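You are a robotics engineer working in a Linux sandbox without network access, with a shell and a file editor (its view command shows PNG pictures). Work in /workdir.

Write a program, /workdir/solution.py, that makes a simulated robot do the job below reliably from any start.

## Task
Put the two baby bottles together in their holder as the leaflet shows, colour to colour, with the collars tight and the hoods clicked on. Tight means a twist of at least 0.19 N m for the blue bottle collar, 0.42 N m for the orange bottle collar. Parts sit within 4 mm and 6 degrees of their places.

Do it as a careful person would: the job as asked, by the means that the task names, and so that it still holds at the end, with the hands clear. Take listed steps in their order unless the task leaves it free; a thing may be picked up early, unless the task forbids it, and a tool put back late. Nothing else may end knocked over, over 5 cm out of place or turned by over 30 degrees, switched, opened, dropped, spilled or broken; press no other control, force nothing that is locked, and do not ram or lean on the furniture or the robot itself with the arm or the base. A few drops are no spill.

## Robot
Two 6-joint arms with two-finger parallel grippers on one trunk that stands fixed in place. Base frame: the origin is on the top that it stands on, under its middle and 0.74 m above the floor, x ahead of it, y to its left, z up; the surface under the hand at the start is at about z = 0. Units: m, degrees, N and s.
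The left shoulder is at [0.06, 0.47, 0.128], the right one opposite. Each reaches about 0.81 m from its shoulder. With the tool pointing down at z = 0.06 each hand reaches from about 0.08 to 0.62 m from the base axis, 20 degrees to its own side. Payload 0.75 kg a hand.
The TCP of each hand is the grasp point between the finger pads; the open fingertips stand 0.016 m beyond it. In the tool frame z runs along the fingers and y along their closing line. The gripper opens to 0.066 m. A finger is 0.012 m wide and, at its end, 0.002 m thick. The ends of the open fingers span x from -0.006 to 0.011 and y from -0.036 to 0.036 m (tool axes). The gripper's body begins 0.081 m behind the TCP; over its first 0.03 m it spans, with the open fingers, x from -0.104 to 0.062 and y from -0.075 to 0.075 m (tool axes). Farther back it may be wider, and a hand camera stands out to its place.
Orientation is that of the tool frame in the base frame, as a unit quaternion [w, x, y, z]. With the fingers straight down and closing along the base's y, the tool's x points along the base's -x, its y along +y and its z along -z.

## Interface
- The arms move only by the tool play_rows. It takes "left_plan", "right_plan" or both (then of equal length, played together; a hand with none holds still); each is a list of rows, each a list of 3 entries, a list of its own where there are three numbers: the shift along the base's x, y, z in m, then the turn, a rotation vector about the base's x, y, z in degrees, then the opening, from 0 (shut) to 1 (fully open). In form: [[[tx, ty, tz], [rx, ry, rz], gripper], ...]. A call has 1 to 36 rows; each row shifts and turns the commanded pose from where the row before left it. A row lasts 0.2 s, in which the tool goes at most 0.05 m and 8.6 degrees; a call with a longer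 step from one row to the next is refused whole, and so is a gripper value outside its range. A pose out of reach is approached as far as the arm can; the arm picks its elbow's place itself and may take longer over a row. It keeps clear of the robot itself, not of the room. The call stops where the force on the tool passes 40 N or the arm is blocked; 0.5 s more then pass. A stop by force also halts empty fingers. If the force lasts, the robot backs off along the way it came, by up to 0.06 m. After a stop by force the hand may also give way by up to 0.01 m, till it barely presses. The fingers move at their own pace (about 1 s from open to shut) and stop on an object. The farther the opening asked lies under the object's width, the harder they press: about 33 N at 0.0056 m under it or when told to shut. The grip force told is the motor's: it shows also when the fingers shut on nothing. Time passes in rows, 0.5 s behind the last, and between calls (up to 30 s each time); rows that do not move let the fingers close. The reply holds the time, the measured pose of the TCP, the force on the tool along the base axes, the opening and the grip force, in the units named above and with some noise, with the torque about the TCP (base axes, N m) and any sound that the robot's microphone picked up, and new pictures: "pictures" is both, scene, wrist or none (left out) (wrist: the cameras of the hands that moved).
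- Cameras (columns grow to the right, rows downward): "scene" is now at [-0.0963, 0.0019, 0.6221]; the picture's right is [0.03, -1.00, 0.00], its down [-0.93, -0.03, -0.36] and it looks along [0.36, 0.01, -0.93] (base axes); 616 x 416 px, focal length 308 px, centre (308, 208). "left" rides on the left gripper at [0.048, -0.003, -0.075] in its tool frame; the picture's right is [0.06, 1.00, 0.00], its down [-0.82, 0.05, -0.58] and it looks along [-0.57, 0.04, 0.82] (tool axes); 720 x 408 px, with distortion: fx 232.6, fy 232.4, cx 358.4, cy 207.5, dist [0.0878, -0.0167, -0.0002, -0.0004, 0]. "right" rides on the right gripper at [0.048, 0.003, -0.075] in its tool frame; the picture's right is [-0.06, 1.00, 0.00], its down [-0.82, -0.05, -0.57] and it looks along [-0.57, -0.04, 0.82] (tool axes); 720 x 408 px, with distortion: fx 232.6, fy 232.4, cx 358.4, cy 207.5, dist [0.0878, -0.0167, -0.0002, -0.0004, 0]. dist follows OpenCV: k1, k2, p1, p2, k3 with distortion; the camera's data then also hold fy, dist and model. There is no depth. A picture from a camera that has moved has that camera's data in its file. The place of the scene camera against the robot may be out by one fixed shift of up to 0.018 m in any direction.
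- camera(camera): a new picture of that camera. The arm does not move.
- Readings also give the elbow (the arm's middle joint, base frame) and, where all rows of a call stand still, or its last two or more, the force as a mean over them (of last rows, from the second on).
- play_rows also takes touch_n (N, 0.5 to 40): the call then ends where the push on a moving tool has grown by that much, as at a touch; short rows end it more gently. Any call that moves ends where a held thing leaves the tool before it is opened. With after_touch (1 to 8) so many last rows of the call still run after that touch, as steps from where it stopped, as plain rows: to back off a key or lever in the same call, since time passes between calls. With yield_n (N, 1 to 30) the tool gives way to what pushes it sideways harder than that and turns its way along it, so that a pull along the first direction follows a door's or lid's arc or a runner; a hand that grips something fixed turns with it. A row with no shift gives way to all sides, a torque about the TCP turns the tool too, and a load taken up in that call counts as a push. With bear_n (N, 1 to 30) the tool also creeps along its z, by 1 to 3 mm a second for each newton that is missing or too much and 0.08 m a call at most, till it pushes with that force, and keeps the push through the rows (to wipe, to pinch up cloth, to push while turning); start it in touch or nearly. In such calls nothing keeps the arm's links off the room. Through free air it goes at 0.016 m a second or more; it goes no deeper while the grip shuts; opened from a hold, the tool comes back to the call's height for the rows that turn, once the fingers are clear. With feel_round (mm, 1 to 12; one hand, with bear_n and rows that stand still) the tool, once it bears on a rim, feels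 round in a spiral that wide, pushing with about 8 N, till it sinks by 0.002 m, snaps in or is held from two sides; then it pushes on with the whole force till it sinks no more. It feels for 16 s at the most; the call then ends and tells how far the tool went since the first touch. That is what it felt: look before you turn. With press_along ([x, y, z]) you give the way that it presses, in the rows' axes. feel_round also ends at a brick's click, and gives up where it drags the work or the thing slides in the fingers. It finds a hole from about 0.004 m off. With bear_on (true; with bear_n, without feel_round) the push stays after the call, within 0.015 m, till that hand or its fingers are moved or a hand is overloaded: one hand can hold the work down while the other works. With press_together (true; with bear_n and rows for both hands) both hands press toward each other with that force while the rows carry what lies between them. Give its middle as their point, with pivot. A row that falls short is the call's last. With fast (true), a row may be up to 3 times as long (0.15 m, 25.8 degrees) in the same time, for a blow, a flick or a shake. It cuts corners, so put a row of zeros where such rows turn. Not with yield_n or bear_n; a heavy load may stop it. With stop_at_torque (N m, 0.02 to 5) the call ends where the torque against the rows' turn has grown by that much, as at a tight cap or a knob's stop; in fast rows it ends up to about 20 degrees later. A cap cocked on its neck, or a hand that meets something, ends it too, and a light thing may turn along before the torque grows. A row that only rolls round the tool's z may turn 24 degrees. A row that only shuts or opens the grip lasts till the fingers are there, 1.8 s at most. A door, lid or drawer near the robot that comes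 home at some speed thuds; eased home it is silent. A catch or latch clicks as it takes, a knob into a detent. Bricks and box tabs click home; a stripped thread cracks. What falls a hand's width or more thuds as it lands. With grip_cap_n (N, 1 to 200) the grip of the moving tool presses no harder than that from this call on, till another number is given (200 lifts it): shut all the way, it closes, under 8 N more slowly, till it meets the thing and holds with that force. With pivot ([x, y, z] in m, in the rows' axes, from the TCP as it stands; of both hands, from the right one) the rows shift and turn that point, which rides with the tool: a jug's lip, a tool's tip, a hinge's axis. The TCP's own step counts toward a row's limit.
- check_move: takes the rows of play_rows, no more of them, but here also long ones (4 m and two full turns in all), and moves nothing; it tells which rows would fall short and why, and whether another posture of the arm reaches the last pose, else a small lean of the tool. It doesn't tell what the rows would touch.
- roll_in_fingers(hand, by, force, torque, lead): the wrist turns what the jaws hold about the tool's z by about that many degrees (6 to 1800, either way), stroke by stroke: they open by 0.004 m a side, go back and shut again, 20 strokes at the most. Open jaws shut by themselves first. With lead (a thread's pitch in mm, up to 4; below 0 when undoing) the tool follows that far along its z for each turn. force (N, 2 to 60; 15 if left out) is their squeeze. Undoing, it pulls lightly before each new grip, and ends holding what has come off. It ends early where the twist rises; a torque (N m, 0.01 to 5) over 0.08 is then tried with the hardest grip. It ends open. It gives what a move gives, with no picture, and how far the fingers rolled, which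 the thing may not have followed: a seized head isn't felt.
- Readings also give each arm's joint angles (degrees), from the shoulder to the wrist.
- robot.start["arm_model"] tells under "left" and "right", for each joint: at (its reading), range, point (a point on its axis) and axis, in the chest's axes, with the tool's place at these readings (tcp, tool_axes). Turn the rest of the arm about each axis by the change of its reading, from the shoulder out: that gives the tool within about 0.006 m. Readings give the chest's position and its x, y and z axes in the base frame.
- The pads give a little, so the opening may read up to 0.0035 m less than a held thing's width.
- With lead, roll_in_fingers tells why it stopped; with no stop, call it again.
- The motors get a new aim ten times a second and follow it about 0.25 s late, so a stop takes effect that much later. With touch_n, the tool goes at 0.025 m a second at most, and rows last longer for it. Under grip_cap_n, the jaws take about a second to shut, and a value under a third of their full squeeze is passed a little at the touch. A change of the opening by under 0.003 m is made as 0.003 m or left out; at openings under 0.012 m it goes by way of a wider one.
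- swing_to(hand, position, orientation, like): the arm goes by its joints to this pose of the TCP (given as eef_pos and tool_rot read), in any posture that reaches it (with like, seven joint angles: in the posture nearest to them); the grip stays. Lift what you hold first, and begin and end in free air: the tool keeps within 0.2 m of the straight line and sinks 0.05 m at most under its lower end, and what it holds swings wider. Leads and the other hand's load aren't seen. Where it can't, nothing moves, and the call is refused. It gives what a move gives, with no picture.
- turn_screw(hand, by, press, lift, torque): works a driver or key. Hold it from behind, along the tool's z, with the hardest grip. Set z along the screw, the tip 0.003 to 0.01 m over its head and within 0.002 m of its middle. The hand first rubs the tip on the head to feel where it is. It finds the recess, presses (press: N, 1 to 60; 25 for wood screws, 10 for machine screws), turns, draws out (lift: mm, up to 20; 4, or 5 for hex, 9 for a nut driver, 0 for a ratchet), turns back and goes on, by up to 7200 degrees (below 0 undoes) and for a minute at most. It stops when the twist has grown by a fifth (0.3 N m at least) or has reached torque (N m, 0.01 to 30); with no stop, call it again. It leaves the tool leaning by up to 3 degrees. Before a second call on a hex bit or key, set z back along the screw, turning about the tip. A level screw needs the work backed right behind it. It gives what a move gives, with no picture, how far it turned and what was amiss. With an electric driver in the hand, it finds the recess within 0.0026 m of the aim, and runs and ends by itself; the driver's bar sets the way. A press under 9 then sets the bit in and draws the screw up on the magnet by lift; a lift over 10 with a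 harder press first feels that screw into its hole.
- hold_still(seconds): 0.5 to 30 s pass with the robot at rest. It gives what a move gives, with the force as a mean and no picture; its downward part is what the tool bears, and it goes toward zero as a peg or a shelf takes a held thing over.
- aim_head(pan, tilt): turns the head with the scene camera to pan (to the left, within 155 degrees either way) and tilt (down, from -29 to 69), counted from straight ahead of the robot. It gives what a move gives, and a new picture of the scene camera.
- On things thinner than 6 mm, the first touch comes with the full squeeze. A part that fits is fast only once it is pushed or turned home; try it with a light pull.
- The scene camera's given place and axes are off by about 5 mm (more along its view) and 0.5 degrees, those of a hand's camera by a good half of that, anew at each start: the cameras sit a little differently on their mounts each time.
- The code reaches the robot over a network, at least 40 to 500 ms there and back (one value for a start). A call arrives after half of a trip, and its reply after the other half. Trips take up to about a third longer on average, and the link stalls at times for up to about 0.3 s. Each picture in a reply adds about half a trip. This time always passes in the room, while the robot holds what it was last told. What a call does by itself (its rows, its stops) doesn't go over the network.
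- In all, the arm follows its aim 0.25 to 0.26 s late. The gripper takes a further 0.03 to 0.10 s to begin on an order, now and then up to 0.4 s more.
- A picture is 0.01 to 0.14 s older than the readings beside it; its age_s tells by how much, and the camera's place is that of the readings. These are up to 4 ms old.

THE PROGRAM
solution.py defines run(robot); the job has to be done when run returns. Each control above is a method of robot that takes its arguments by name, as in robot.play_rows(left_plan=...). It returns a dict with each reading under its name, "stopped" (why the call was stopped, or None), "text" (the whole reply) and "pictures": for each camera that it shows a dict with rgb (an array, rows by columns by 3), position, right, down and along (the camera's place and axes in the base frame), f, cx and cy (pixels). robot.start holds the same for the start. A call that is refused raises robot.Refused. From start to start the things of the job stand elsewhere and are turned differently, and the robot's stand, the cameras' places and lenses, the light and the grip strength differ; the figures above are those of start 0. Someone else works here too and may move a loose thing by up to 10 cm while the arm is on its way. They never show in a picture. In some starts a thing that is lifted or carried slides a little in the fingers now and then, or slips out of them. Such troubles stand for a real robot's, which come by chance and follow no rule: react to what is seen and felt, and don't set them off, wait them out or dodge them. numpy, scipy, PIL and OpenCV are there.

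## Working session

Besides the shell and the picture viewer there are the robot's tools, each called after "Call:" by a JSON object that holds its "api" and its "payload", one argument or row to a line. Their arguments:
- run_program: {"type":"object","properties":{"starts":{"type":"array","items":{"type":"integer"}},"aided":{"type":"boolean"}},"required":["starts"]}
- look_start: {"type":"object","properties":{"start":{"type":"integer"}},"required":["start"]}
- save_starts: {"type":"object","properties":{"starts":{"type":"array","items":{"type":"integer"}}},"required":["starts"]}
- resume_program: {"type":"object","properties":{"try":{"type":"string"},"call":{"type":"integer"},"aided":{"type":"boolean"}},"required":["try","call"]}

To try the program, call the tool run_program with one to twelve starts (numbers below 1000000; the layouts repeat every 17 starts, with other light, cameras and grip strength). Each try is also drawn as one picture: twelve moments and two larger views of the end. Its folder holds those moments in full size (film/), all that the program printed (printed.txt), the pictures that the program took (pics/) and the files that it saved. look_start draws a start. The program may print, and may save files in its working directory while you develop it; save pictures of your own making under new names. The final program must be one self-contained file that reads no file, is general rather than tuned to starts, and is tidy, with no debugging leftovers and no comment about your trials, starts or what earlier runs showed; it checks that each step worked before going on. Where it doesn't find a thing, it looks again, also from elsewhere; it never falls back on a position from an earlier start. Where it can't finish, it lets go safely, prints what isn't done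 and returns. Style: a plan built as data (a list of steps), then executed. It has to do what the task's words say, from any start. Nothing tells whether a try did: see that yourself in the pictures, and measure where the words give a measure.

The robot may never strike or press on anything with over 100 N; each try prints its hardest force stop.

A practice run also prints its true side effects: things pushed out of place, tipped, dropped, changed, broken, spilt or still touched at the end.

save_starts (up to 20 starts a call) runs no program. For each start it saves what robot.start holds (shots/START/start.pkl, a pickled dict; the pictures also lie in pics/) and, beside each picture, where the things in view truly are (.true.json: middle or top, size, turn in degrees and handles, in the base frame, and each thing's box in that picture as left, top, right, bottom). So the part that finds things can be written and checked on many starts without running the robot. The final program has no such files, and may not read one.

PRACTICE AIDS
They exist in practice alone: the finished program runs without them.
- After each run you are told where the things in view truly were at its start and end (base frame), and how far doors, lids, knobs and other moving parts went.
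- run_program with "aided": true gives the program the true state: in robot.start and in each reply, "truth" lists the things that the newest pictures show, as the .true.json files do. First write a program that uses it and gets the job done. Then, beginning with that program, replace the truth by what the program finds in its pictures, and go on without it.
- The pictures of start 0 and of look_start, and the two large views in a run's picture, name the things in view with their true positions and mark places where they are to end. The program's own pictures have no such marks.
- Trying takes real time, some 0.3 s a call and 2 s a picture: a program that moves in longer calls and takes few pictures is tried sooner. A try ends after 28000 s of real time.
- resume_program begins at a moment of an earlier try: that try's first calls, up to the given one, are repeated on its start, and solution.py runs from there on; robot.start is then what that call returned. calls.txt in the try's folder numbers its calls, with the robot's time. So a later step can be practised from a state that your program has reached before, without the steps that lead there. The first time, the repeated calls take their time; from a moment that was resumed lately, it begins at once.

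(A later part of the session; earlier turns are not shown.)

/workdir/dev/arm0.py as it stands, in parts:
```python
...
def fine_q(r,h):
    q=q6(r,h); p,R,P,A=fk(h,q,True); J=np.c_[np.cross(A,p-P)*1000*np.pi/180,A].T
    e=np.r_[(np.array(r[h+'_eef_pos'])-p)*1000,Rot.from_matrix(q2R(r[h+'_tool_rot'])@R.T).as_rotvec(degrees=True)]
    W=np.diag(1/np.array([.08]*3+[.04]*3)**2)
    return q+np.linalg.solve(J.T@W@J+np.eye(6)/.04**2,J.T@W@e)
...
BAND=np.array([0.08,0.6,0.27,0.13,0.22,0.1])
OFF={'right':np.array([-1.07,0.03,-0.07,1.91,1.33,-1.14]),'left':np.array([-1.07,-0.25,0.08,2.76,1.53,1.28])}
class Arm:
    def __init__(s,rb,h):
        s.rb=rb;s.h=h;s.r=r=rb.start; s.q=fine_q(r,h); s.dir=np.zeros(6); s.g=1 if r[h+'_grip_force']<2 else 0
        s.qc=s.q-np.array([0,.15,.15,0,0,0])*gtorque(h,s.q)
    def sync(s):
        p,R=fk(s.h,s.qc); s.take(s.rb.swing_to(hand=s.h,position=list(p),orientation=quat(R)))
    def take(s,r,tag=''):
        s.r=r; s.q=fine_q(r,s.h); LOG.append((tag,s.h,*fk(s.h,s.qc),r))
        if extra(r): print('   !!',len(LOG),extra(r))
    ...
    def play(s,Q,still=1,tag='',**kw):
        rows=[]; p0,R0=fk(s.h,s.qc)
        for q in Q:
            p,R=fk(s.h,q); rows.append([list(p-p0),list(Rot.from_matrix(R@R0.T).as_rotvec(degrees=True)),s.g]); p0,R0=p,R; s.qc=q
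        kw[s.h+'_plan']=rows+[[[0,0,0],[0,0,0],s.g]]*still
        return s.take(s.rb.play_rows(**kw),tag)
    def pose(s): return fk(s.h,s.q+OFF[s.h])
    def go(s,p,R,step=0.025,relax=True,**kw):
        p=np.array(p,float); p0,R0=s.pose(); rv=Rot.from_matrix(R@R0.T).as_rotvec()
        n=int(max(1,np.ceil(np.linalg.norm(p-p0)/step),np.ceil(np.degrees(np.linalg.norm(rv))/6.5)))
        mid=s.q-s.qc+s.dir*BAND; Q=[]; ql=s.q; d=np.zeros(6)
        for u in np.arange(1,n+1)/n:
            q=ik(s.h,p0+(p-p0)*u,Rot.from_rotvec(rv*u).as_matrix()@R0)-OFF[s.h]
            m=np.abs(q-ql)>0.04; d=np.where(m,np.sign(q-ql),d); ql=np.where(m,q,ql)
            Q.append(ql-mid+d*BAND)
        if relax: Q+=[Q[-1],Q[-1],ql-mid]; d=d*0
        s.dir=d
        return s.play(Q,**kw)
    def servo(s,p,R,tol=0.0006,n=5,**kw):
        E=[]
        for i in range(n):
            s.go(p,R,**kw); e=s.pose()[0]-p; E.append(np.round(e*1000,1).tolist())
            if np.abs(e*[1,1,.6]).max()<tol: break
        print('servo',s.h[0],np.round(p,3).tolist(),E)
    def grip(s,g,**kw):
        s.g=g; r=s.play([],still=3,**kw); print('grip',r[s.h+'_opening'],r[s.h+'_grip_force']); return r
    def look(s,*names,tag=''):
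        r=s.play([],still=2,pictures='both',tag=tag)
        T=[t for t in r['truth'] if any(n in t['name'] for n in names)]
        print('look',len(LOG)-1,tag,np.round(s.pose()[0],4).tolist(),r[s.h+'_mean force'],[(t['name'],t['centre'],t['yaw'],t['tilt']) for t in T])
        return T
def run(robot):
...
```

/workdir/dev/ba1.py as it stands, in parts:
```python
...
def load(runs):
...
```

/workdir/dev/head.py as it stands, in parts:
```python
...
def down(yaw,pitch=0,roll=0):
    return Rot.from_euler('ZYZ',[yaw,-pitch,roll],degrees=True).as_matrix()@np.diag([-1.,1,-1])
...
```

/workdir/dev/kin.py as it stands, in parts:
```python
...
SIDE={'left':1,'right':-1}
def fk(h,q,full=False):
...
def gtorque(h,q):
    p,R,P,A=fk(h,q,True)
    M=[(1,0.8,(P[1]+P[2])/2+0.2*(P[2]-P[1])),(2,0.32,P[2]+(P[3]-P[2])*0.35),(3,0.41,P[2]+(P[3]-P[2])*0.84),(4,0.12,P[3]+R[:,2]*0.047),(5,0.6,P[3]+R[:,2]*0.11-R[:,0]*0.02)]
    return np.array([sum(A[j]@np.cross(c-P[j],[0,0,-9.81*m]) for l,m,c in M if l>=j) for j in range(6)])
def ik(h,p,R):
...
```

Call:
{"api": "run_program", "payload": {
  "starts": [0],
  "aided": true
}}

```text
start 0: the program ran to its end; ended at 141 s after 76 calls; force stops 3, the hardest at 41 N; side effects: bb blue bottle is still touched; picture: runs/006_start0/film.png
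truly, at the start (base frame, m): bottle holder middle [0.133, -0.049, 0.015], turned -91.0 degrees; blue baby bottle middle [0.117, 0.133, 0.058], turned 179.0 degrees; bottle teat middle [0.097, 0.241, 0.021], turned 99.0 degrees; orange baby bottle middle [0.24, -0.238, 0.058], turned 61.0 degrees; bottle teat middle [0.014, -0.147, 0.021], turned 0.0 degrees; orange handle ring middle [0.157, -0.336, 0.025], turned -180.0 degrees; blue bottle collar middle [0.245, -0.15, 0.009], turned -111.0 degrees; blue bottle hood middle [0.247, 0.182, 0.022], turned 15.0 degrees; orange bottle collar middle [0.151, 0.319, 0.009], turned -113.0 degrees; orange bottle hood middle [-0.003, -0.253, 0.022], turned 128.0 degrees; leaflet middle [0.405, -0.119, 0.133], turned -88.0 degrees; mug middle [0.48, 0.47, 0.048], turned -50.0 degrees
truly, at the end (base frame, m): bottle holder middle [0.132, -0.043, 0.015], turned -91.0 degrees; blue baby bottle middle [0.221, 0.349, 0.251], turned -139.0 degrees; bottle teat middle [0.097, 0.241, 0.021], turned 99.0 degrees; orange baby bottle middle [0.131, -0.084, 0.07], turned 61.0 degrees; bottle teat middle [0.014, -0.147, 0.021], turned 0.0 degrees; orange handle ring middle [0.157, -0.336, 0.025], turned -180.0 degrees; blue bottle collar middle [0.245, -0.15, 0.009], turned -111.0 degrees; blue bottle hood middle [0.247, 0.182, 0.022], turned 15.0 degrees; orange bottle collar middle [0.151, 0.319, 0.009], turned -113.0 degrees; orange bottle hood middle [-0.003, -0.253, 0.022], turned 128.0 degrees; leaflet middle [0.405, -0.119, 0.133], turned -88.0 degrees; mug middle [0.48, 0.47, 0.048], turned -50.0 degrees
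 0.064], 175.0, 1)]
grip 0.0 0.0
look 34  [0.1301, 0.0172, 0.147] [-0.52, 4.37, -1.8] [('bottle holder', [0.132, -0.043, 0.015], -91.0, 0), ('blue baby bottle', [0.132, 0.021, 0.094], 178.0, 2)]
servo r [0.24, -0.238, 0.145] [[1.5, 1.2, 2.4], [-0.8, 0.5, 1.1], [-0.2, -1.6, -2.6], [-0.9, 0.1, 1.5], [0.1, 0.2, -2.6]]
look 43  [0.2401, -0.2377, 0.1425] [0.32, -0.27, -2.33] [('orange baby bottle', [0.24, -0.238, 0.058], 61.0, 0)]
servo r [0.24, -0.238, 0.112] [[2.0, 2.6, 2.5], [-1.1, -1.1, -0.5], [0.7, 0.2, -0.5], [-0.4, -1.2, -0.1], [0.3, 0.6, 0.1]]
look 49  [0.2402, -0.2375, 0.1121] [4.02, 5.56, -0.47] [('orange baby bottle', [0.24, -0.238, 0.058], 61.0, 0)]
grip 0.0378 33.5
look 51 gripped [0.2407, -0.2369, 0.1147] [1.15, 2.13, 3.3] [('orange baby bottle', [0.244, -0.238, 0.058], 61.0, 1)]
look 53  [0.2397, -0.2383, 0.1674] [2.29, 2.04, 1.08] [('orange baby bottle', [0.242, -0.24, 0.111], 60.0, 1)]
servo r [0.132, -0.109, 0.16] [[-2.5, -1.7, -3.5], [0.9, 0.5, 0.7], [0.4, -0.0, 0.9]]
look 57  [0.1328, -0.1091, 0.1608] [0.49, 2.2, -0.1] [('orange baby bottle', [0.135, -0.112, 0.105], 60.0, 1)]
servo r [0.13, -0.106, 0.148] [[0.3, 0.6, 1.4], [0.1, 0.6, 1.4], [0.1, 0.8, -0.2], [-0.1, 0.7, -0.4], [-0.1, -2.0, -0.4]]
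look 63  [0.1297, -0.1082, 0.1477] [-0.18, -2.21, -1.52] [('orange baby bottle', [0.132, -0.112, 0.091], 60.0, 1)]
0.14 [ 130.49 -103.27  142.99] [0.8, 2.8, 11.9]
0.13 [ 130.49 -101.73  142.77] [1.1, 8.3, 27.4]
   !! 67 ['stopped in row 5 (right hand): the force on the tool passed its limit at 41 N (the readings are from after the stop); the commanded pose is now the measured one']
0.122 [131.18 -98.87 142.25] [0.3, 0.0, -0.9]
0.117 [131.18 -96.8  141.94] [0.6, 6.4, 31.4]
   !! 69 ['stopped in row 4 (right hand): the force on the tool passed its limit at 40 N (the readings are from after the stop); the commanded pose is now the measured one']
0.112 [131.01 -95.94 141.85] [0.0, 0.7, -0.5]
   !! 70 ['stopped in row 11 (right hand): the force on the tool passed its limit at 40 N (the readings are from after the stop); the commanded pose is now the measured one']
0.107 [129.97 -91.37 140.6 ] [0.4, 0.8, -0.8]
look 70 in [0.1299, -0.0914, 0.1405] [-0.39, 0.28, -0.73] [('bottle holder', [0.132, -0.043, 0.015], -91.0, 0), ('orange baby bottle', [0.131, -0.099, 0.084], 62.0, 10)]
grip 0.0659 0.0
look 73  [0.1301, -0.1062, 0.1634] [0.58, 0.81, -0.97] [('bottle holder', [0.132, -0.043, 0.015], -91.0, 0), ('orange baby bottle', [0.131, -0.084, 0.07], 61.0, 25)]
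```

```bash
cd /workdir; head -26 runs/006*/printed.txt
```

```text
servo l [0.117, 0.133, 0.145] [[-0.4, -2.7, 2.9], [0.3, 0.4, -0.3]]
look 6  [0.1173, 0.1334, 0.1446] [0.07, -3.84, 0.22] [('blue baby bottle', [0.117, 0.133, 0.058], 179.0, 0)]
servo l [0.117, 0.133, 0.112] [[0.1, 1.5, -1.5], [0.2, 0.5, 0.1]]
look 9  [0.1172, 0.1334, 0.1122] [-0.04, 1.22, -2.73] [('blue baby bottle', [0.117, 0.133, 0.058], 179.0, 0)]
grip 0.0475 32.8
look 11 gripped [0.1165, 0.1331, 0.113] [0.06, -1.52, 0.03] [('blue baby bottle', [0.121, 0.133, 0.058], 178.0, 0)]
look 13  [0.1178, 0.1342, 0.1695] [-0.13, -0.19, -1.25] [('blue baby bottle', [0.122, 0.134, 0.115], 178.0, 0)]
servo l [0.134, 0.011, 0.16] [[0.2, 0.9, -0.9], [-0.4, -1.8, 0.6], [0.1, -1.2, 0.6], [-0.3, 0.7, -1.7], [-0.2, -0.9, -1.1]]
look 19  [0.1341, 0.0101, 0.1589] [0.85, -6.11, 0.86] [('blue baby bottle', [0.138, 0.009, 0.103], 178.0, 0)]
servo l [0.13, 0.013, 0.148] [[-0.4, 0.1, -2.5], [-0.5, -0.2, 1.3], [0.5, 1.2, 0.4], [0.1, -0.3, 0.8]]
look 24  [0.1305, 0.0125, 0.149] [-1.27, 7.98, -4.21] [('blue baby bottle', [0.134, 0.012, 0.093], 178.0, 0)]
   !! 26 ['stopped in row 3 (left hand): the held thing left the tool; the commanded pose is now the measured one']
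0.14 [130.91  12.88 142.89] [-1.4, 8.3, -3.1]
0.13 [130.29  11.37 134.66] [-0.3, -3.4, 3.5]
0.122 [131.7   14.01 123.99] [0.0, -0.3, 4.1]
0.117 [130.17  12.95 116.22] [-0.5, -4.7, 7.7]
0.112 [129.77  11.03 116.07] [-0.1, -2.2, 9.3]
0.107 [130.19   9.28 115.42] [1.4, -8.8, 18.5]
look 31 in [0.1303, 0.0093, 0.1154] [0.75, -9.31, 19.46] [('bottle holder', [0.133, -0.049, 0.015], -91.0, 0), ('blue baby bottle', [0.134, 0.012, 0.064], 175.0, 1)]
grip 0.0 0.0
look 34  [0.1301, 0.0172, 0.147] [-0.52, 4.37, -1.8] [('bottle holder', [0.132, -0.043, 0.015], -91.0, 0), ('blue baby bottle', [0.132, 0.021, 0.094], 178.0, 2)]
servo r [0.24, -0.238, 0.145] [[1.5, 1.2, 2.4], [-0.8, 0.5, 1.1], [-0.2, -1.6, -2.6], [-0.9, 0.1, 1.5], [0.1, 0.2, -2.6]]
look 43  [0.2401, -0.2377, 0.1425] [0.32, -0.27, -2.33] [('orange baby bottle', [0.24, -0.238, 0.058], 61.0, 0)]
servo r [0.24, -0.238, 0.112] [[2.0, 2.6, 2.5], [-1.1, -1.1, -0.5], [0.7, 0.2, -0.5], [-0.4, -1.2, -0.1], [0.3, 0.6, 0.1]]
look 49  [0.2402, -0.2375, 0.1121] [4.02, 5.56, -0.47] [('orange baby bottle', [0.24, -0.238, 0.058], 61.0, 0)]
grip 0.0378 33.5
```

```bash
cd /workdir && cat > dev/lp.py <<'EOF'
import sys,pickle,glob
from PIL import Image,ImageDraw
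# usage: lp.py run idx[:cam] ... [-k l,t,r,b] [-s scale] [-c cols]
import argparse
a=argparse.ArgumentParser();a.add_argument('run');a.add_argument('ids',nargs='+');a.add_argument('-c',type=int,default=2);a.add_argument('-s',type=float,default=1);a.add_argument('-k',default=None)
a=a.parse_args()
L=pickle.load(open(glob.glob(f'runs/{a.run}*')[0]+'/log.pkl','rb')); ims=[]
for s in a.ids:
    i,*c=s.split(':'); l=L[int(i)]; im=Image.fromarray(l[4]['pictures'][c[0] if c else l[1]]['rgb'])
    if a.k: im=im.crop(tuple(map(int,a.k.split(','))))
    im=im.resize((int(im.width*a.s),int(im.height*a.s)),Image.BICUBIC); ImageDraw.Draw(im).text((3,3),s,fill=(255,255,0)); ims.append(im)
w=max(i.width for i in ims);h=max(i.height for i in ims)
M=Image.new('RGB',(w*min(a.c,len(ims)),h*((len(ims)+a.c-1)//a.c)))
for k,i in enumerate(ims): M.paste(i,((k%a.c)*w,(k//a.c)*h))
M.save('tmp/m.png')
EOF
python3 dev/lp.py 006 9 11 24 34 51 63; python3 -c "
import pickle
L=pickle.load(open('runs/006_start0/log.pkl','rb'))
print([(i,l[4]['left_opening'],l[4]['left_grip_force']) for i,l in enumerate(L) if 8<i<38])"
```

```text
[(9, 0.0659, 0.0), (10, 0.0475, 32.8), (11, 0.0475, 32.5), (12, 0.0475, 32.5), (13, 0.0475, 32.6), (14, 0.0475, 32.9), (15, 0.0475, 32.4), (16, 0.0475, 32.4), (17, 0.0475, 32.9), (18, 0.0475, 32.8), (19, 0.0475, 32.5), (20, 0.0475, 33.0), (21, 0.0475, 32.5), (22, 0.0475, 32.9), (23, 0.0475, 32.9), (24, 0.0475, 32.5), (25, 0.0, 23.1), (26, 0.0, 22.1), (27, 0.0, 22.5), (28, 0.0, 22.6), (29, 0.0, 23.0), (30, 0.0, 22.4), (31, 0.0, 23.0), (32, 0.0, 0.0), (33, 0.0004, 0.1), (34, 0.0004, 0.1), (35, 0.0004, 0.1), (36, 0.0007, 0.0), (37, 0.0007, 0.0)]
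```

View /workdir/tmp/m.png

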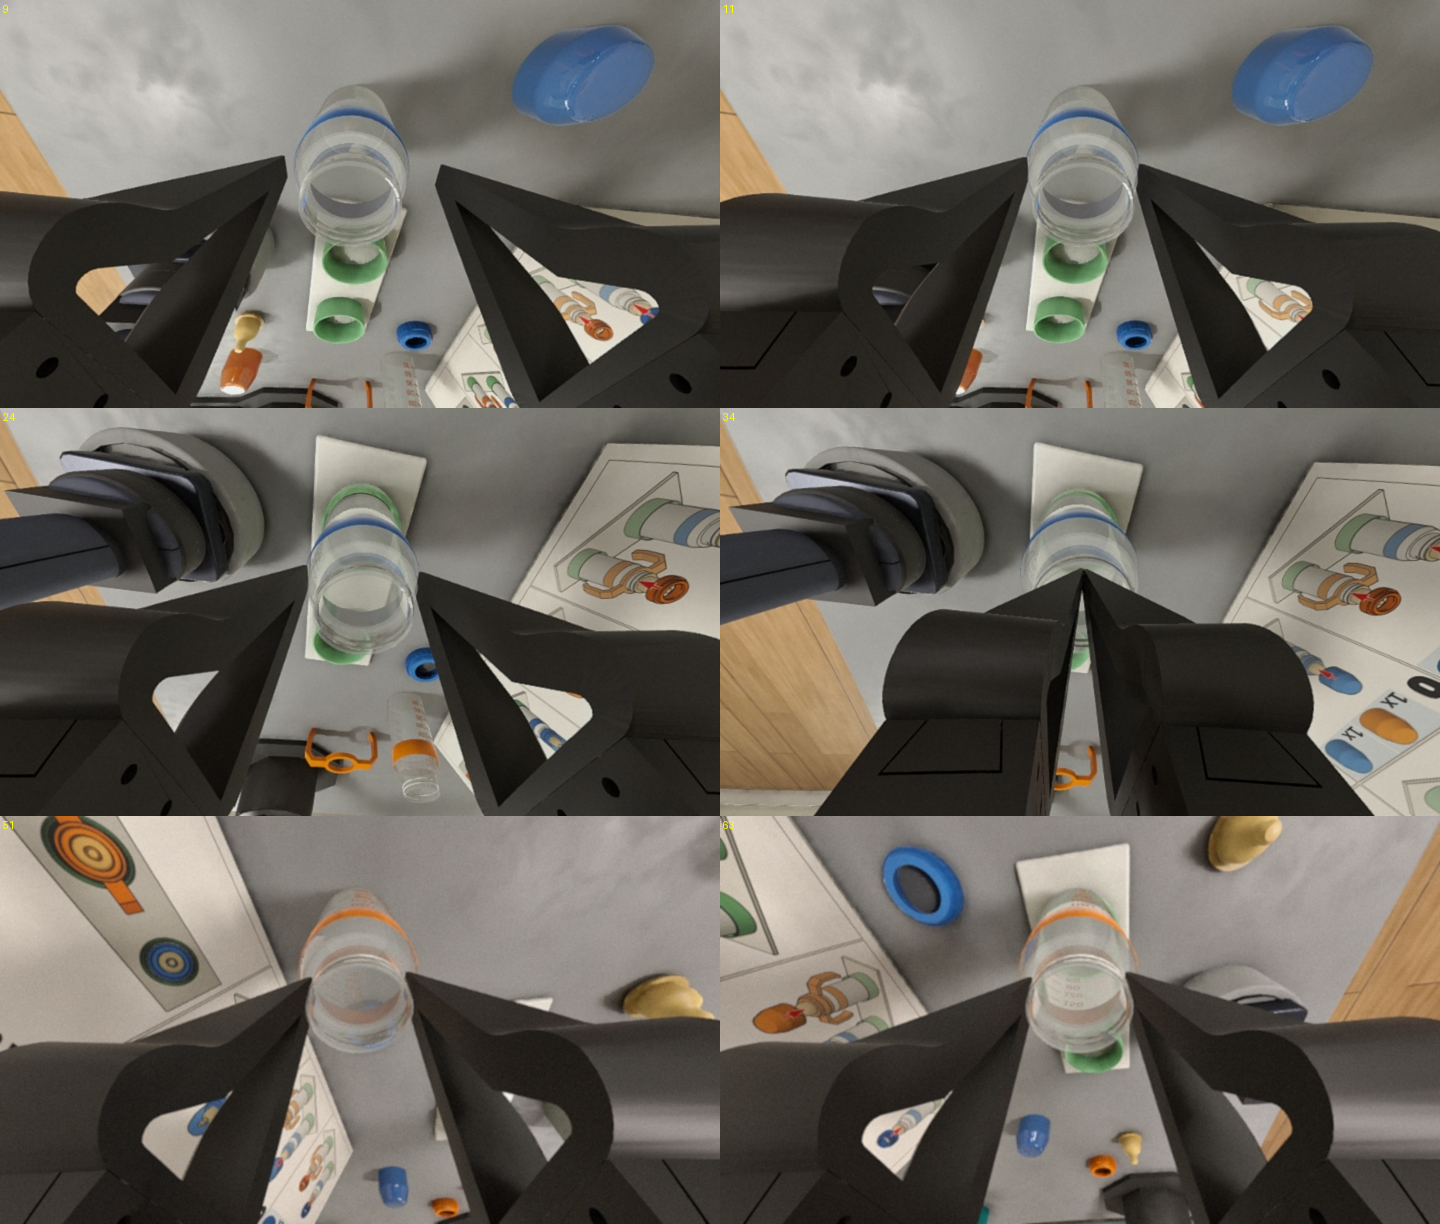

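```bash
cd /workdir
cat > dev/exp5.py <<'EOF'
def main(rb,L,R):
    L.sync();R.sync(); D=[]
    for A in(L,R): A.go([0.25,0.33*SIDE[A.h],0.3],down(-35*SIDE[A.h]))
    rng=np.random.default_rng(0)
    for A,p in((R,[0.17,-0.15,0.18]),(L,[0.17,-0.03,0.18])):
        A.go(p,down(-80*SIDE[A.h])); q=A.qc.copy()
        lag=[]
        for a in(2,-2,2,0):
            A.play(list(np.linspace(A.qc,q+a,6)[1:]),still=2); lag.append(A.q-A.qc)
        mid=(lag[0]+lag[1]+lag[2]+lag[3])/4; band=(lag[1]+lag[3]-lag[0]-lag[2])/4
        print(A.h,'mid',mid,'band',band,gtorque(A.h,A.q))
        for f in(0.4,0.6,0.8,1.0,1.2,1.5,2):
            for sg in(1,1,-1,-1):
                A.play([A.q-mid],still=1); q0=A.q.copy(); push=sg*f*BAND
                A.play([q0-mid+push],still=1); q1=A.q.copy()
                A.play([A.q-mid],still=1)
                D.append((A.h,f,sg,q1-q0,A.q-q1))
        A.go([0.25,0.33*SIDE[A.h],0.3],down(-35*SIDE[A.h]))
    pickle.dump(D,open('D.pkl','wb'))
EOF
cat dev/head.py dev/kin.py dev/arm0.py dev/exp5.py > solution.py
```

```text
(no output)
```

Call:
{"api": "run_program", "payload": {
  "starts": [0,20],
  "aided": true
}}

```text
start 0: the program ran to its end; ended at 224 s after 184 calls; force stops 0; side effects: none; picture: runs/007_start0/film.png
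truly, at the start (base frame, m): bottle holder middle [0.133, -0.049, 0.015], turned -91.0 degrees; blue baby bottle middle [0.117, 0.133, 0.058], turned 179.0 degrees; bottle teat middle [0.097, 0.241, 0.021], turned 99.0 degrees; orange baby bottle middle [0.24, -0.238, 0.058], turned 61.0 degrees; bottle teat middle [0.014, -0.147, 0.021], turned 0.0 degrees; orange handle ring middle [0.157, -0.336, 0.025], turned -180.0 degrees; blue bottle collar middle [0.245, -0.15, 0.009], turned -111.0 degrees; blue bottle hood middle [0.247, 0.182, 0.022], turned 15.0 degrees; orange bottle collar middle [0.151, 0.319, 0.009], turned -113.0 degrees; orange bottle hood middle [-0.003, -0.253, 0.022], turned 128.0 degrees; leaflet middle [0.405, -0.119, 0.133], turned -88.0 degrees; mug middle [0.48, 0.47, 0.048], turned -50.0 degrees
truly, at the end (base frame, m): bottle holder middle [0.133, -0.049, 0.015], turned -91.0 degrees; blue baby bottle middle [0.117, 0.133, 0.058], turned 179.0 degrees; bottle teat middle [0.097, 0.241, 0.021], turned 99.0 degrees; orange baby bottle middle [0.24, -0.238, 0.058], turned 61.0 degrees; bottle teat middle [0.014, -0.147, 0.021], turned 0.0 degrees; orange handle ring middle [0.157, -0.336, 0.025], turned -180.0 degrees; blue bottle collar middle [0.245, -0.15, 0.009], turned -111.0 degrees; blue bottle hood middle [0.247, 0.182, 0.022], turned 15.0 degrees; orange bottle collar middle [0.151, 0.319, 0.009], turned -113.0 degrees; orange bottle hood middle [-0.003, -0.253, 0.022], turned 128.0 degrees; leaflet middle [0.405, -0.119, 0.133], turned -88.0 degrees; mug middle [0.48, 0.47, 0.048], turned -50.0 degrees
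right mid [-0.    0.82  0.26  0.05  0.03  0.01] band [0.11 0.43 0.42 0.22 0.24 0.11] [ 0.    4.49  3.51  0.    0.11 -0.  ]
left mid [-0.13  1.23  0.54  0.07  0.08 -0.  ] band [0.1  0.76 0.27 0.12 0.1  0.07] [ 0.    7.91  3.56  0.02  0.11 -0.  ]

start 20: the program ran to its end; ended at 244 s after 184 calls; force stops 0; side effects: none; picture: runs/007_start20/film.png
truly, at the start (base frame, m): bottle holder middle [0.175, -0.029, 0.015], turned 102.0 degrees; blue baby bottle middle [0.077, 0.231, 0.058], turned -172.0 degrees; bottle teat middle [0.323, 0.273, 0.021], turned -180.0 degrees; orange baby bottle middle [0.315, -0.087, 0.058], turned 165.0 degrees; bottle teat middle [0.208, 0.135, 0.021], turned -7.0 degrees; orange handle ring middle [0.218, -0.243, 0.025], turned 173.0 degrees; blue bottle collar middle [0.22, -0.464, 0.009], turned -30.0 degrees; blue bottle hood middle [0.24, 0.274, 0.022], turned 40.0 degrees; orange bottle collar middle [0.311, 0.102, 0.009], turned 94.0 degrees; orange bottle hood middle [0.063, -0.21, 0.022], turned 36.0 degrees; leaflet middle [0.491, -0.05, 0.133], turned -97.0 degrees; mug middle [0.53, 0.52, 0.048], turned -50.0 degrees
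truly, at the end (base frame, m): bottle holder middle [0.175, -0.029, 0.015], turned 102.0 degrees; blue baby bottle middle [0.077, 0.231, 0.058], turned -172.0 degrees; bottle teat middle [0.323, 0.273, 0.021], turned -180.0 degrees; orange baby bottle middle [0.315, -0.087, 0.058], turned 165.0 degrees; bottle teat middle [0.208, 0.135, 0.021], turned -7.0 degrees; orange handle ring middle [0.218, -0.243, 0.025], turned 173.0 degrees; blue bottle collar middle [0.22, -0.464, 0.009], turned -30.0 degrees; blue bottle hood middle [0.24, 0.274, 0.022], turned 40.0 degrees; orange bottle collar middle [0.311, 0.102, 0.009], turned 94.0 degrees; orange bottle hood middle [0.063, -0.21, 0.022], turned 36.0 degrees; mug middle [0.53, 0.52, 0.048], turned -50.0 degrees; leaflet middle [0.491, -0.05, 0.133], turned -97.0 degrees
right mid [-0.09  0.69  0.64 -0.   -0.22 -0.12] band [0.19 0.61 0.17 0.18 0.24 0.12] [ 0.    4.4   3.51  0.    0.12 -0.  ]
left mid [-0.04  1.03  0.7   0.08 -0.07 -0.04] band [0.03 0.87 0.08 0.11 0.29 0.09] [ 0.    7.91  3.56  0.02  0.11 -0.01]
```

```bash
cd /workdir; python3 -c "
import pickle,glob,numpy as np
np.set_printoptions(precision=2,suppress=True,linewidth=200)
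for f in sorted(glob.glob('runs/00[78]*/D.pkl')):
    D=pickle.load(open(f,'rb'))
    for i in range(0,len(D),4):
        a=np.array([d[3]*d[2] for d in D[i:i+4]]); b=np.array([d[4]*d[2] for d in D[i:i+4]])
        print(D[i][0][0],D[i][1],a.mean(0),'sd',a.std(0),'j2',a[:,1],'relax',np.abs(b).mean(0)[1:3])
"
```

```text
r 0.4 [ 0.07 -0.01  0.04  0.01  0.06  0.07] sd [0.07 0.02 0.04 0.03 0.11 0.07] j2 [-0.02 -0.03  0.02 -0.01] relax [0.01 0.  ]
r 0.6 [-0.   -0.    0.01  0.03  0.01 -0.  ] sd [0.01 0.01 0.01 0.03 0.01 0.01] j2 [-0.02 -0.   -0.    0.01] relax [0.02 0.02]
r 0.8 [ 0.01  0.02  0.08  0.01  0.   -0.02] sd [0.02 0.01 0.07 0.01 0.01 0.02] j2 [0.01 0.01 0.03 0.04] relax [0.01 0.03]
r 1.0 [ 0.    0.07  0.04  0.13  0.12 -0.01] sd [0.03 0.07 0.02 0.1  0.06 0.05] j2 [ 0.01 -0.01  0.16  0.12] relax [0.05 0.02]
r 1.2 [ 0.    0.05  0.1   0.09  0.04 -0.03] sd [0.02 0.08 0.1  0.1  0.06 0.07] j2 [-0.01 -0.04  0.1   0.15] relax [0.04 0.01]
r 1.5 [0.08 0.39 0.04 0.15 0.27 0.04] sd [0.05 0.11 0.01 0.03 0.14 0.04] j2 [0.27 0.29 0.45 0.53] relax [0.01 0.03]
r 2 [0.01 0.67 0.07 0.19 0.38 0.  ] sd [0.06 0.06 0.02 0.12 0.13 0.05] j2 [0.63 0.61 0.76 0.67] relax [0.03 0.02]
l 0.4 [-0.   -0.    0.11  0.04 -0.09  0.  ] sd [0.01 0.02 0.18 0.03 0.17 0.01] j2 [ 0.01 -0.03  0.02 -0.01] relax [0.02 0.05]
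l 0.6 [ 0.01  0.01  0.03  0.02  0.17 -0.01] sd [0.03 0.01 0.15 0.02 0.18 0.03] j2 [-0.01  0.    0.01  0.02] relax [0.03 0.09]
l 0.8 [0.   0.01 0.05 0.02 0.01 0.01] sd [0.01 0.01 0.09 0.01 0.12 0.02] j2 [0.01 0.01 0.01 0.03] relax [0.03 0.19]
l 1.0 [ 0.02 -0.01  0.43  0.02  0.02  0.01] sd [0.01 0.02 0.19 0.03 0.21 0.01] j2 [-0.01 -0.04 -0.01  0.03] relax [0.02 0.15]
l 1.2 [0.09 0.04 0.08 0.03 0.15 0.04] sd [0.1  0.03 0.21 0.02 0.22 0.05] j2 [0.02 0.01 0.06 0.07] relax [0.01 0.3 ]
l 1.5 [0.05 0.07 0.36 0.03 0.15 0.06] sd [0.02 0.11 0.05 0.02 0.17 0.06] j2 [-0.01 -0.01  0.06  0.25] relax [0.03 0.17]
l 2 [0.12 0.4  0.48 0.25 0.37 0.11] sd [0.1  0.27 0.31 0.15 0.28 0.1 ] j2 [0.02 0.44 0.38 0.78] relax [0.04 0.18]
r 0.4 [ 0.    0.02 -0.01  0.03  0.16 -0.  ] sd [0.01 0.02 0.03 0.03 0.22 0.01] j2 [ 0.01  0.05 -0.01  0.02] relax [0.01 0.03]
r 0.6 [ 0.01  0.01  0.02  0.02  0.04 -0.06] sd [0.02 0.02 0.06 0.03 0.15 0.07] j2 [ 0.02 -0.01 -0.02  0.04] relax [0.02 0.02]
r 0.8 [-0.04  0.05  0.11  0.02  0.05 -0.02] sd [0.06 0.1  0.11 0.04 0.24 0.07] j2 [ 0.22  0.02  0.   -0.05] relax [0.02 0.06]
r 1.0 [0.06 0.07 0.07 0.01 0.1  0.06] sd [0.07 0.08 0.11 0.02 0.26 0.08] j2 [0.07 0.2  0.   0.02] relax [0.01 0.02]
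r 1.2 [ 0.02  0.13  0.16 -0.02  0.07  0.04] sd [0.01 0.14 0.18 0.03 0.23 0.03] j2 [0.09 0.37 0.01 0.04] relax [0.04 0.03]
r 1.5 [0.09 0.28 0.12 0.05 0.1  0.17] sd [0.07 0.05 0.11 0.01 0.15 0.12] j2 [0.29 0.35 0.23 0.26] relax [0.03 0.03]
r 2 [0.04 0.62 0.12 0.23 0.31 0.07] sd [0.05 0.11 0.12 0.05 0.27 0.06] j2 [0.79 0.61 0.55 0.52] relax [0.03 0.03]
l 0.4 [ 0.01 -0.01  0.2  -0.01 -0.1   0.01] sd [0.02 0.03 0.2  0.03 0.11 0.  ] j2 [ 0.01 -0.   -0.05 -0.01] relax [0.02 0.09]
l 0.6 [ 0.01 -0.    0.11 -0.01 -0.05  0.01] sd [0.02 0.01 0.19 0.04 0.07 0.01] j2 [ 0.01  0.01 -0.01 -0.01] relax [0.02 0.2 ]
l 0.8 [-0.    0.03 -0.04  0.19  0.15  0.01] sd [0.01 0.02 0.41 0.04 0.48 0.01] j2 [ 0.03 -0.    0.06  0.03] relax [0.01 0.05]
l 1.0 [ 0.02  0.01  0.11  0.09  0.13 -0.  ] sd [0.02 0.03 0.11 0.02 0.14 0.01] j2 [-0.    0.06 -0.02  0.02] relax [0.02 0.17]
l 1.2 [0.03 0.08 0.35 0.05 0.01 0.02] sd [0.   0.09 0.34 0.03 0.22 0.04] j2 [0.23 0.08 0.   0.  ] relax [0.04 0.25]
l 1.5 [ 0.04  0.16  0.08 -0.01  0.23  0.02] sd [0.01 0.14 0.11 0.05 0.1  0.03] j2 [ 0.23  0.35 -0.01  0.06] relax [0.02 0.12]
l 2 [0.04 0.43 0.14 0.29 0.6  0.04] sd [0.03 0.14 0.49 0.06 0.46 0.05] j2 [0.39 0.32 0.66 0.33] relax [0.04 0.19]
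```

```bash
cd /workdir && cat > dev/lib_off.py <<'EOF'
exec(open('dev/head.py').read()); exec(open('dev/kin.py').read()); exec(open('dev/arm0.py').read())
EOF
python3 -c "
exec(open('dev/lib_off.py').read())
L=pickle.load(open('runs/007_start20/log.pkl','rb'))
q0=None
for tag,h,p,R,r in L[99:135]:
    q=fine_q(r,h); qc=ik(h,p,R)
    if q0 is None: q0=q; c0=qc
    pp,RR,P,A=fk(h,q,True); t=np.cross(A,pp-P)@r[h+'_force']+A@r[h+'_ft_torque']
    print((qc-c0)[1:5],(q-q0)[1:5],t[1:5],np.array(r[h+'_eef_pos'])*1000)
"
```

```text
[0. 0. 0. 0.] [0. 0. 0. 0.] [-0.58 -1.31  0.2  -0.88] [170.2 -36.4 165.6]
[ 0.24  0.02  0.03 -0.03] [ 0.01  0.01 -0.04 -0.05] [-0.05  1.15 -0.    1.24] [170.2 -36.6 165.5]
[ 0.01 -0.08 -0.06 -0.16] [ 0.    0.   -0.04 -0.04] [ 0.49 -0.17 -0.08 -0.5 ] [170.2 -36.6 165.6]
[ 0.01 -0.08 -0.06 -0.16] [-0.   -0.   -0.04 -0.04] [0.53 0.91 0.01 0.52] [170.2 -36.6 165.7]
[ 0.24  0.02 -0.01 -0.06] [-0.   -0.01 -0.05  0.03] [1.02 2.27 0.12 1.55] [170.  -36.4 165.7]
[-0.   -0.09 -0.07 -0.09] [-0.02 -0.01 -0.05  0.1 ] [1.87 3.55 0.07 2.53] [169.9 -36.1 165.8]
[-0.02 -0.09 -0.07 -0.01] [-0.04 -0.23 -0.05  0.19] [2.14 3.93 0.36 2.58] [170.1 -36.4 167.2]
[-0.28 -0.42 -0.12 -0.01] [ 0.01 -0.63 -0.08  0.39] [ 1.05  1.28 -0.08  0.8 ] [170.2 -37.  168.8]
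[ 0.01 -0.71 -0.1   0.28] [-0.02 -0.98 -0.02  0.62] [2.53 4.42 0.02 2.87] [170.2 -37.1 170.9]
[-0.02 -1.06 -0.05  0.51] [-0.02 -1.6  -0.02  1.03] [1.79 3.51 0.15 2.52] [170.5 -37.5 174.1]
[-0.26 -1.79 -0.09  0.82] [-0.01 -2.01 -0.01  1.23] [ 1.32  2.43 -0.04  1.82] [170.6 -38.  176.2]
[-0.01 -2.09 -0.03  1.12] [-0.03 -2.02 -0.01  1.24] [ 1.98  2.42 -0.1   1.17] [170.7 -38.  176.4]
[-0.02 -2.1  -0.03  1.12] [-0.03 -2.22 -0.04  1.28] [ 2.22  4.2  -0.06  2.92] [170.7 -38.5 177.5]
[ 0.34 -2.14  0.01  1.29] [-0.02 -2.26 -0.12  1.29] [ 0.22  0.95 -0.06  0.77] [170.5 -38.6 177.6]
[-0.02 -2.34 -0.14  1.18] [-0.03 -2.63 -0.12  1.65] [2.64 4.1  0.07 2.54] [170.4 -38.4 179.7]
[-0.03 -2.72 -0.14  1.53] [ 0.   -3.39 -0.1   2.13] [ 1.53  3.18 -0.01  2.31] [170.5 -38.8 183.3]
[ 0.36 -3.32 -0.05  2.14] [ 0.01 -3.41 -0.1   2.12] [-0.18  0.02  0.    0.18] [170.5 -38.9 183.3]
[ 0.01 -3.49 -0.12  2.  ] [-0.03 -3.78 -0.09  2.36] [1.56 3.01 0.06 2.27] [170.4 -39.  185.6]
[-0.03 -3.87 -0.11  2.25] [-0.02 -3.9  -0.12  2.42] [ 1.91  3.11 -0.08  2.  ] [170.4 -39.1 186.1]
[-0.38 -4.14 -0.22  2.18] [-0.01 -3.95 -0.12  2.46] [ 1.81  1.44 -0.3   0.42] [170.4 -39.2 186.3]
[-0.01 -4.03 -0.14  2.35] [-0.02 -3.98 -0.12  2.46] [ 0.22 -0.18 -0.09 -0.29] [170.4 -39.2 186.5]
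[-0.02 -4.06 -0.14  2.35] [-0.03 -4.04 -0.09  2.61] [2.46 3.76 0.22 2.36] [170.3 -38.9 186.9]
[-0.39 -4.28 -0.19  2.36] [-0.02 -4.48 -0.12  2.78] [ 2.53  3.52 -0.07  2.07] [170.6 -39.4 189.1]
[-0.02 -4.56 -0.14  2.66] [-0.04 -4.48 -0.11  2.73] [1.26 1.79 0.06 1.12] [170.6 -39.5 189.3]
[-0.04 -4.57 -0.13  2.62] [-0.04 -4.49 -0.11  2.74] [1.15 1.53 0.01 0.91] [170.6 -39.5 189.4]
[ 0.44 -4.36 -0.03  2.8 ] [-0.02 -4.44  0.06  2.73] [ 0.2   1.27 -0.18  1.1 ] [170.  -39.7 188.9]
[-0.01 -4.52  0.04  2.61] [-0.01 -4.43  0.06  2.72] [-0.63 -1.76  0.1  -1.38] [170.  -39.7 188.8]
[-0.01 -4.52  0.04  2.61] [-0.01 -4.44  0.06  2.72] [-1.92 -3.45 -0.18 -2.38] [170.1 -39.7 188.8]
[ 0.47 -4.3   0.14  2.78] [-0.01 -4.    0.25  2.4 ] [-1.56 -2.21 -0.19 -1.4 ] [169.4 -39.7 186.5]
[-0.01 -4.09  0.23  2.29] [-0.01 -4.    0.24  2.53] [1.09 1.3  0.05 0.8 ] [169.3 -39.3 186.5]
[-0.01 -4.09  0.22  2.41] [-0.01 -4.    0.24  2.53] [-0.5  -0.83 -0.09 -0.45] [169.3 -39.3 186.5]
[-0.49 -4.3   0.11  2.24] [-0.07 -4.07 -0.03  2.54] [2.51 2.97 0.11 1.57] [170.1 -39.2 187.4]
[-0.07 -4.15 -0.05  2.42] [-0.07 -4.15  0.01  2.56] [1.48 2.49 0.12 1.71] [170.1 -39.3 187.8]
[-0.07 -4.23 -0.01  2.44] [-0.05 -4.19  0.01  2.57] [ 0.   -0.36  0.03 -0.27] [170.1 -39.4 187.9]
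[-0.53 -4.49 -0.11  2.28] [-0.08 -3.5  -0.13  1.62] [-0.55 -4.17 -0.   -4.07] [170.8 -40.8 184.6]
[-0.07 -3.58 -0.15  1.5 ] [-0.09 -3.38 -0.14  1.6 ] [-0.78 -2.2  -0.01 -1.68] [170.9 -40.4 184.1]
```

```bash
cd /workdir
python3 - <<'EOF'
s=open('/workdir/dev/arm0.py').read()
a=s.index("    def pose(s)"); b=s.index("    def grip(s")
s=s[:a]+'''    def pose(s):
        p,R=fk(s.h,s.q+OFF[s.h]); return p+COR,R
    def lag(s,q,d):
        t=gtorque(s.h,q); band=np.array([.1,.15+.085*t[1],.25,.14,.2,.1])
        return np.array([0,.15,.15,0,0,0])*t-d*band+s.b[0]*(1+d)/2+s.b[1]*(1-d)/2
    def go(s,p,R,step=0.025,relax=True,**kw):
        p=np.array(p,float); p0,R0=s.pose(); rv=Rot.from_matrix(R@R0.T).as_rotvec()
        n=int(max(1,np.ceil(np.linalg.norm(p-p0)/step),np.ceil(np.degrees(np.linalg.norm(rv))/6)))
        Q=[]; ql=s.q; d=np.zeros(6)
        for u in np.arange(1,n+1)/n:
            q=ik(s.h,p0+(p-p0)*u-COR,Rot.from_rotvec(rv*u).as_matrix()@R0)-OFF[s.h]
            m=np.abs(q-ql)>0.05; d=np.where(m,np.sign(q-ql),d); ql=np.where(m,q,ql)
            Q.append(ql-s.lag(ql,d))
        if relax: Q+=[Q[-1],Q[-1],ql-s.lag(ql,d*0.3)]
        r=s.play(Q,**kw)
        if relax and not r['stopped']:
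            e=np.clip(s.q-ql,-.4,.4)*0.35; s.b[0]+=e*(d>0); s.b[1]+=e*(d<0)
        return r
    def servo(s,p,R,tol=0.0006,n=8,**kw):
        E=[]
        for i in range(n):
            s.go(p,R,**kw); e=s.pose()[0]-p; E.append(np.round(e*1000,1).tolist())
            if np.abs(e*[1,1,.4]).max()<tol: break
        print('servo',s.h[0],np.round(p,3).tolist(),len(E),E[0],E[-1])
'''+s[b:]
s=s.replace("s.dir=np.zeros(6);","s.b=np.zeros((2,6));").replace("class Arm:","COR=np.array([0.0035,0,0])\nclass Arm:")
s=s.replace("pictures='both',tag=tag","pictures='both',tag=tag")
s+='''
def near(T,xy): return min(T,key=lambda t:np.hypot(*(np.array(t['centre'][:2])-xy)))
def park(A): A.go([0.22,0.33*SIDE[A.h],0.28],down(-50*SIDE[A.h]))
def pick(A,name,xy,z,top,yaw,cap=200,g0=1):
    D=down(yaw); A.g=g0
    A.go(list(xy)+[0.22],D); A.servo(list(xy)+[top+0.025],D,tol=0.001); A.servo(list(xy)+[z],D,step=0.01); A.look(name)
    A.grip(0,grip_cap_n=cap); A.look(name,tag='gripped'); A.go(list(xy)+[0.22],D)
def align(A,name,xy,z,yaw):
    D=down(yaw); xy=np.array(xy); A.go(list(xy)+[max(z,0.21)],D); A.servo(list(xy)+[z+0.004],D,tol=0.001)
    t=near(A.look(name),xy); aim=xy-(t['centre'][:2]-A.pose()[0][:2])
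    A.servo(list(aim)+[z],D); t=near(A.look(name),xy); aim2=xy-(t['centre'][:2]-A.pose()[0][:2])
    return list((aim+aim2)/2)
def lower(A,aim,zs,yaw,fmax=14):
    for z in zs:
        r=A.go(aim+[z],down(yaw),step=0.003,relax=False,still=2); print('  low',round(z,4),(A.pose()[0]-(aim+[0]))*1000,r.get(A.h+'_mean force'))
        if r['stopped'] or r[A.h+'_force'][2]>fmax: break
def leave(A,name,yaw,g=1):
    A.servo(A.pose()[0]+[0,0,0.0005],down(yaw),n=1,relax=False); A.grip(g); p=A.pose()[0]; A.go(p+[0,0,0.05],down(yaw),step=0.01); A.look(name,'holder','baby',tag='left'); A.go([p[0],p[1],0.22],down(yaw))
'''
open('/workdir/dev/arm0.py','w').write(s)
EOF
cat > dev/exp6.py <<'EOF'
def main(rb,L,R):
    L.sync();R.sync(); park(R)
    for A,name,b,so,yaw in((L,'blue baby',[0.117,0.133],[0.1342,0.011],-85),(R,'orange baby',[0.24,-0.238],[0.1324,-0.1091],85)):
        pick(A,name,b,0.092,0.115,yaw)
        aim=align(A,name,so,0.127,yaw)
        lower(A,aim,[.12,.112,.106,.1,.096,.092,.088],yaw)
        leave(A,name,yaw); park(A)
    so=near(R.look('orange baby'),so)['centre'][:2]
    pick(R,'ring',[0.157,-0.336],0.055,0.05,90)
    aim=align(R,'ring',so,0.137,-1)
    lower(R,aim,[.13,.124,.12,.116,.112,.108,.104],-1)
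    leave(R,'ring',-1); park(R)
EOF
cat dev/head.py dev/kin.py dev/arm0.py dev/exp6.py > solution.py
```

```text
(no output)
```

Call:
{"api": "run_program", "payload": {
  "starts": [0],
  "aided": true
}}

```text
start 0: the program crashed; ended at 144 s after 76 calls; force stops 8, the hardest at 48 N; side effects: none; picture: runs/008_start0/film.png
truly, at the start (base frame, m): bottle holder middle [0.133, -0.049, 0.015], turned -91.0 degrees; blue baby bottle middle [0.117, 0.133, 0.058], turned 179.0 degrees; bottle teat middle [0.097, 0.241, 0.021], turned 99.0 degrees; orange baby bottle middle [0.24, -0.238, 0.058], turned 61.0 degrees; bottle teat middle [0.014, -0.147, 0.021], turned 0.0 degrees; orange handle ring middle [0.157, -0.336, 0.025], turned -180.0 degrees; blue bottle collar middle [0.245, -0.15, 0.009], turned -111.0 degrees; blue bottle hood middle [0.247, 0.182, 0.022], turned 15.0 degrees; orange bottle collar middle [0.151, 0.319, 0.009], turned -113.0 degrees; orange bottle hood middle [-0.003, -0.253, 0.022], turned 128.0 degrees; leaflet middle [0.405, -0.119, 0.133], turned -88.0 degrees; mug middle [0.48, 0.47, 0.048], turned -50.0 degrees
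truly, at the end (base frame, m): bottle holder middle [0.134, -0.049, 0.015], turned -91.0 degrees; blue baby bottle middle [0.134, 0.012, 0.064], turned 179.0 degrees; bottle teat middle [0.097, 0.241, 0.021], turned 99.0 degrees; orange baby bottle middle [0.132, -0.109, 0.064], turned 61.0 degrees; bottle teat middle [0.014, -0.147, 0.021], turned 0.0 degrees; orange handle ring middle [0.194, -0.327, 0.025], turned -178.0 degrees; blue bottle collar middle [0.245, -0.15, 0.009], turned -111.0 degrees; blue bottle hood middle [0.247, 0.182, 0.022], turned 15.0 degrees; orange bottle collar middle [0.151, 0.319, 0.009], turned -113.0 degrees; orange bottle hood middle [-0.003, -0.253, 0.022], turned 128.0 degrees; leaflet middle [0.405, -0.119, 0.133], turned -88.0 degrees; mug middle [0.48, 0.47, 0.048], turned -50.0 degrees
 N (the readings are from after the stop); the commanded pose is now the measured one']
   !! 62 ['stopped in row 4 (right hand): the force on the tool passed its limit at 46 N (the readings are from after the stop); the commanded pose is now the measured one']
   !! 63 ['stopped in row 4 (right hand): the force on the tool passed its limit at 43 N (the readings are from after the stop); the commanded pose is now the measured one']
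   !! 64 ['stopped in row 4 (right hand): the force on the tool passed its limit at 42 N (the readings are from after the stop); the commanded pose is now the measured one']
   !! 65 ['stopped in row 4 (right hand): the force on the tool passed its limit at 40 N (the readings are from after the stop); the commanded pose is now the measured one']
   !! 66 ['stopped in row 5 (right hand): the force on the tool passed its limit at 40 N (the readings are from after the stop); the commanded pose is now the measured one']
servo r [0.157, -0.336, 0.055] 8 [2.4, 3.7, 11.3] [4.1, 7.9, 11.9]
look 66  [0.1611, -0.3282, 0.0669] [1.57, -0.23, 4.84] [('orange handle ring', [0.161, -0.328, 0.025], -179.0, 0)]
grip 0.0 26.0
look 68 gripped [0.1607, -0.3282, 0.0664] [-0.47, 1.04, 2.19] [('orange handle ring', [0.194, -0.327, 0.025], -178.0, 0)]
servo r [0.132, -0.109, 0.141] 4 [1.1, 2.4, 3.2] [-0.0, 0.4, 0.7]
look 75  [0.132, -0.1086, 0.1418] [-0.09, -0.5, -2.58] [('orange handle ring', [0.194, -0.327, 0.025], -178.0, 0)]
Traceback (most recent call last):
  File "solution.py", line 118, in run
    try: main(robot,Arm(robot,'left'),Arm(robot,'right'))
         ~~~~^^^^^^^^^^^^^^^^^^^^^^^^^^^^^^^^^^^^^^^^^^^^
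  File "solution.py", line 147, in main
    aim=align(R,'ring',so,0.137,-1)
  File "solution.py", line 130, in align
    A.servo(list(aim)+[z],D); t=near(A.look(name),xy); aim2=xy-(t['centre'][:2]-A.pose()[0][:2])
    ~~~~~~~^^^^^^^^^^^^^^^^^
  File "solution.py", line 107, in servo
    s.go(p,R,**kw); e=s.pose()[0]-p; E.append(np.round(e*1000,1).tolist())
    ~~~~^^^^^^^^^^
  File "solution.py", line 96, in go
    q=ik(s.h,p0+(p-p0)*u-COR,Rot.from_rotvec(rv*u).as_matrix()@R0)-OFF[s.h]
      ~~~~~~~~~~~~~~~~~~~~~~~~~~~~~~~~~~~~~~~~~~~~~~~~~~~~~~~~~~~~^~~~~~~~~
TypeError: unsupported operand type(s) for -: 'NoneType' and 'float'
```

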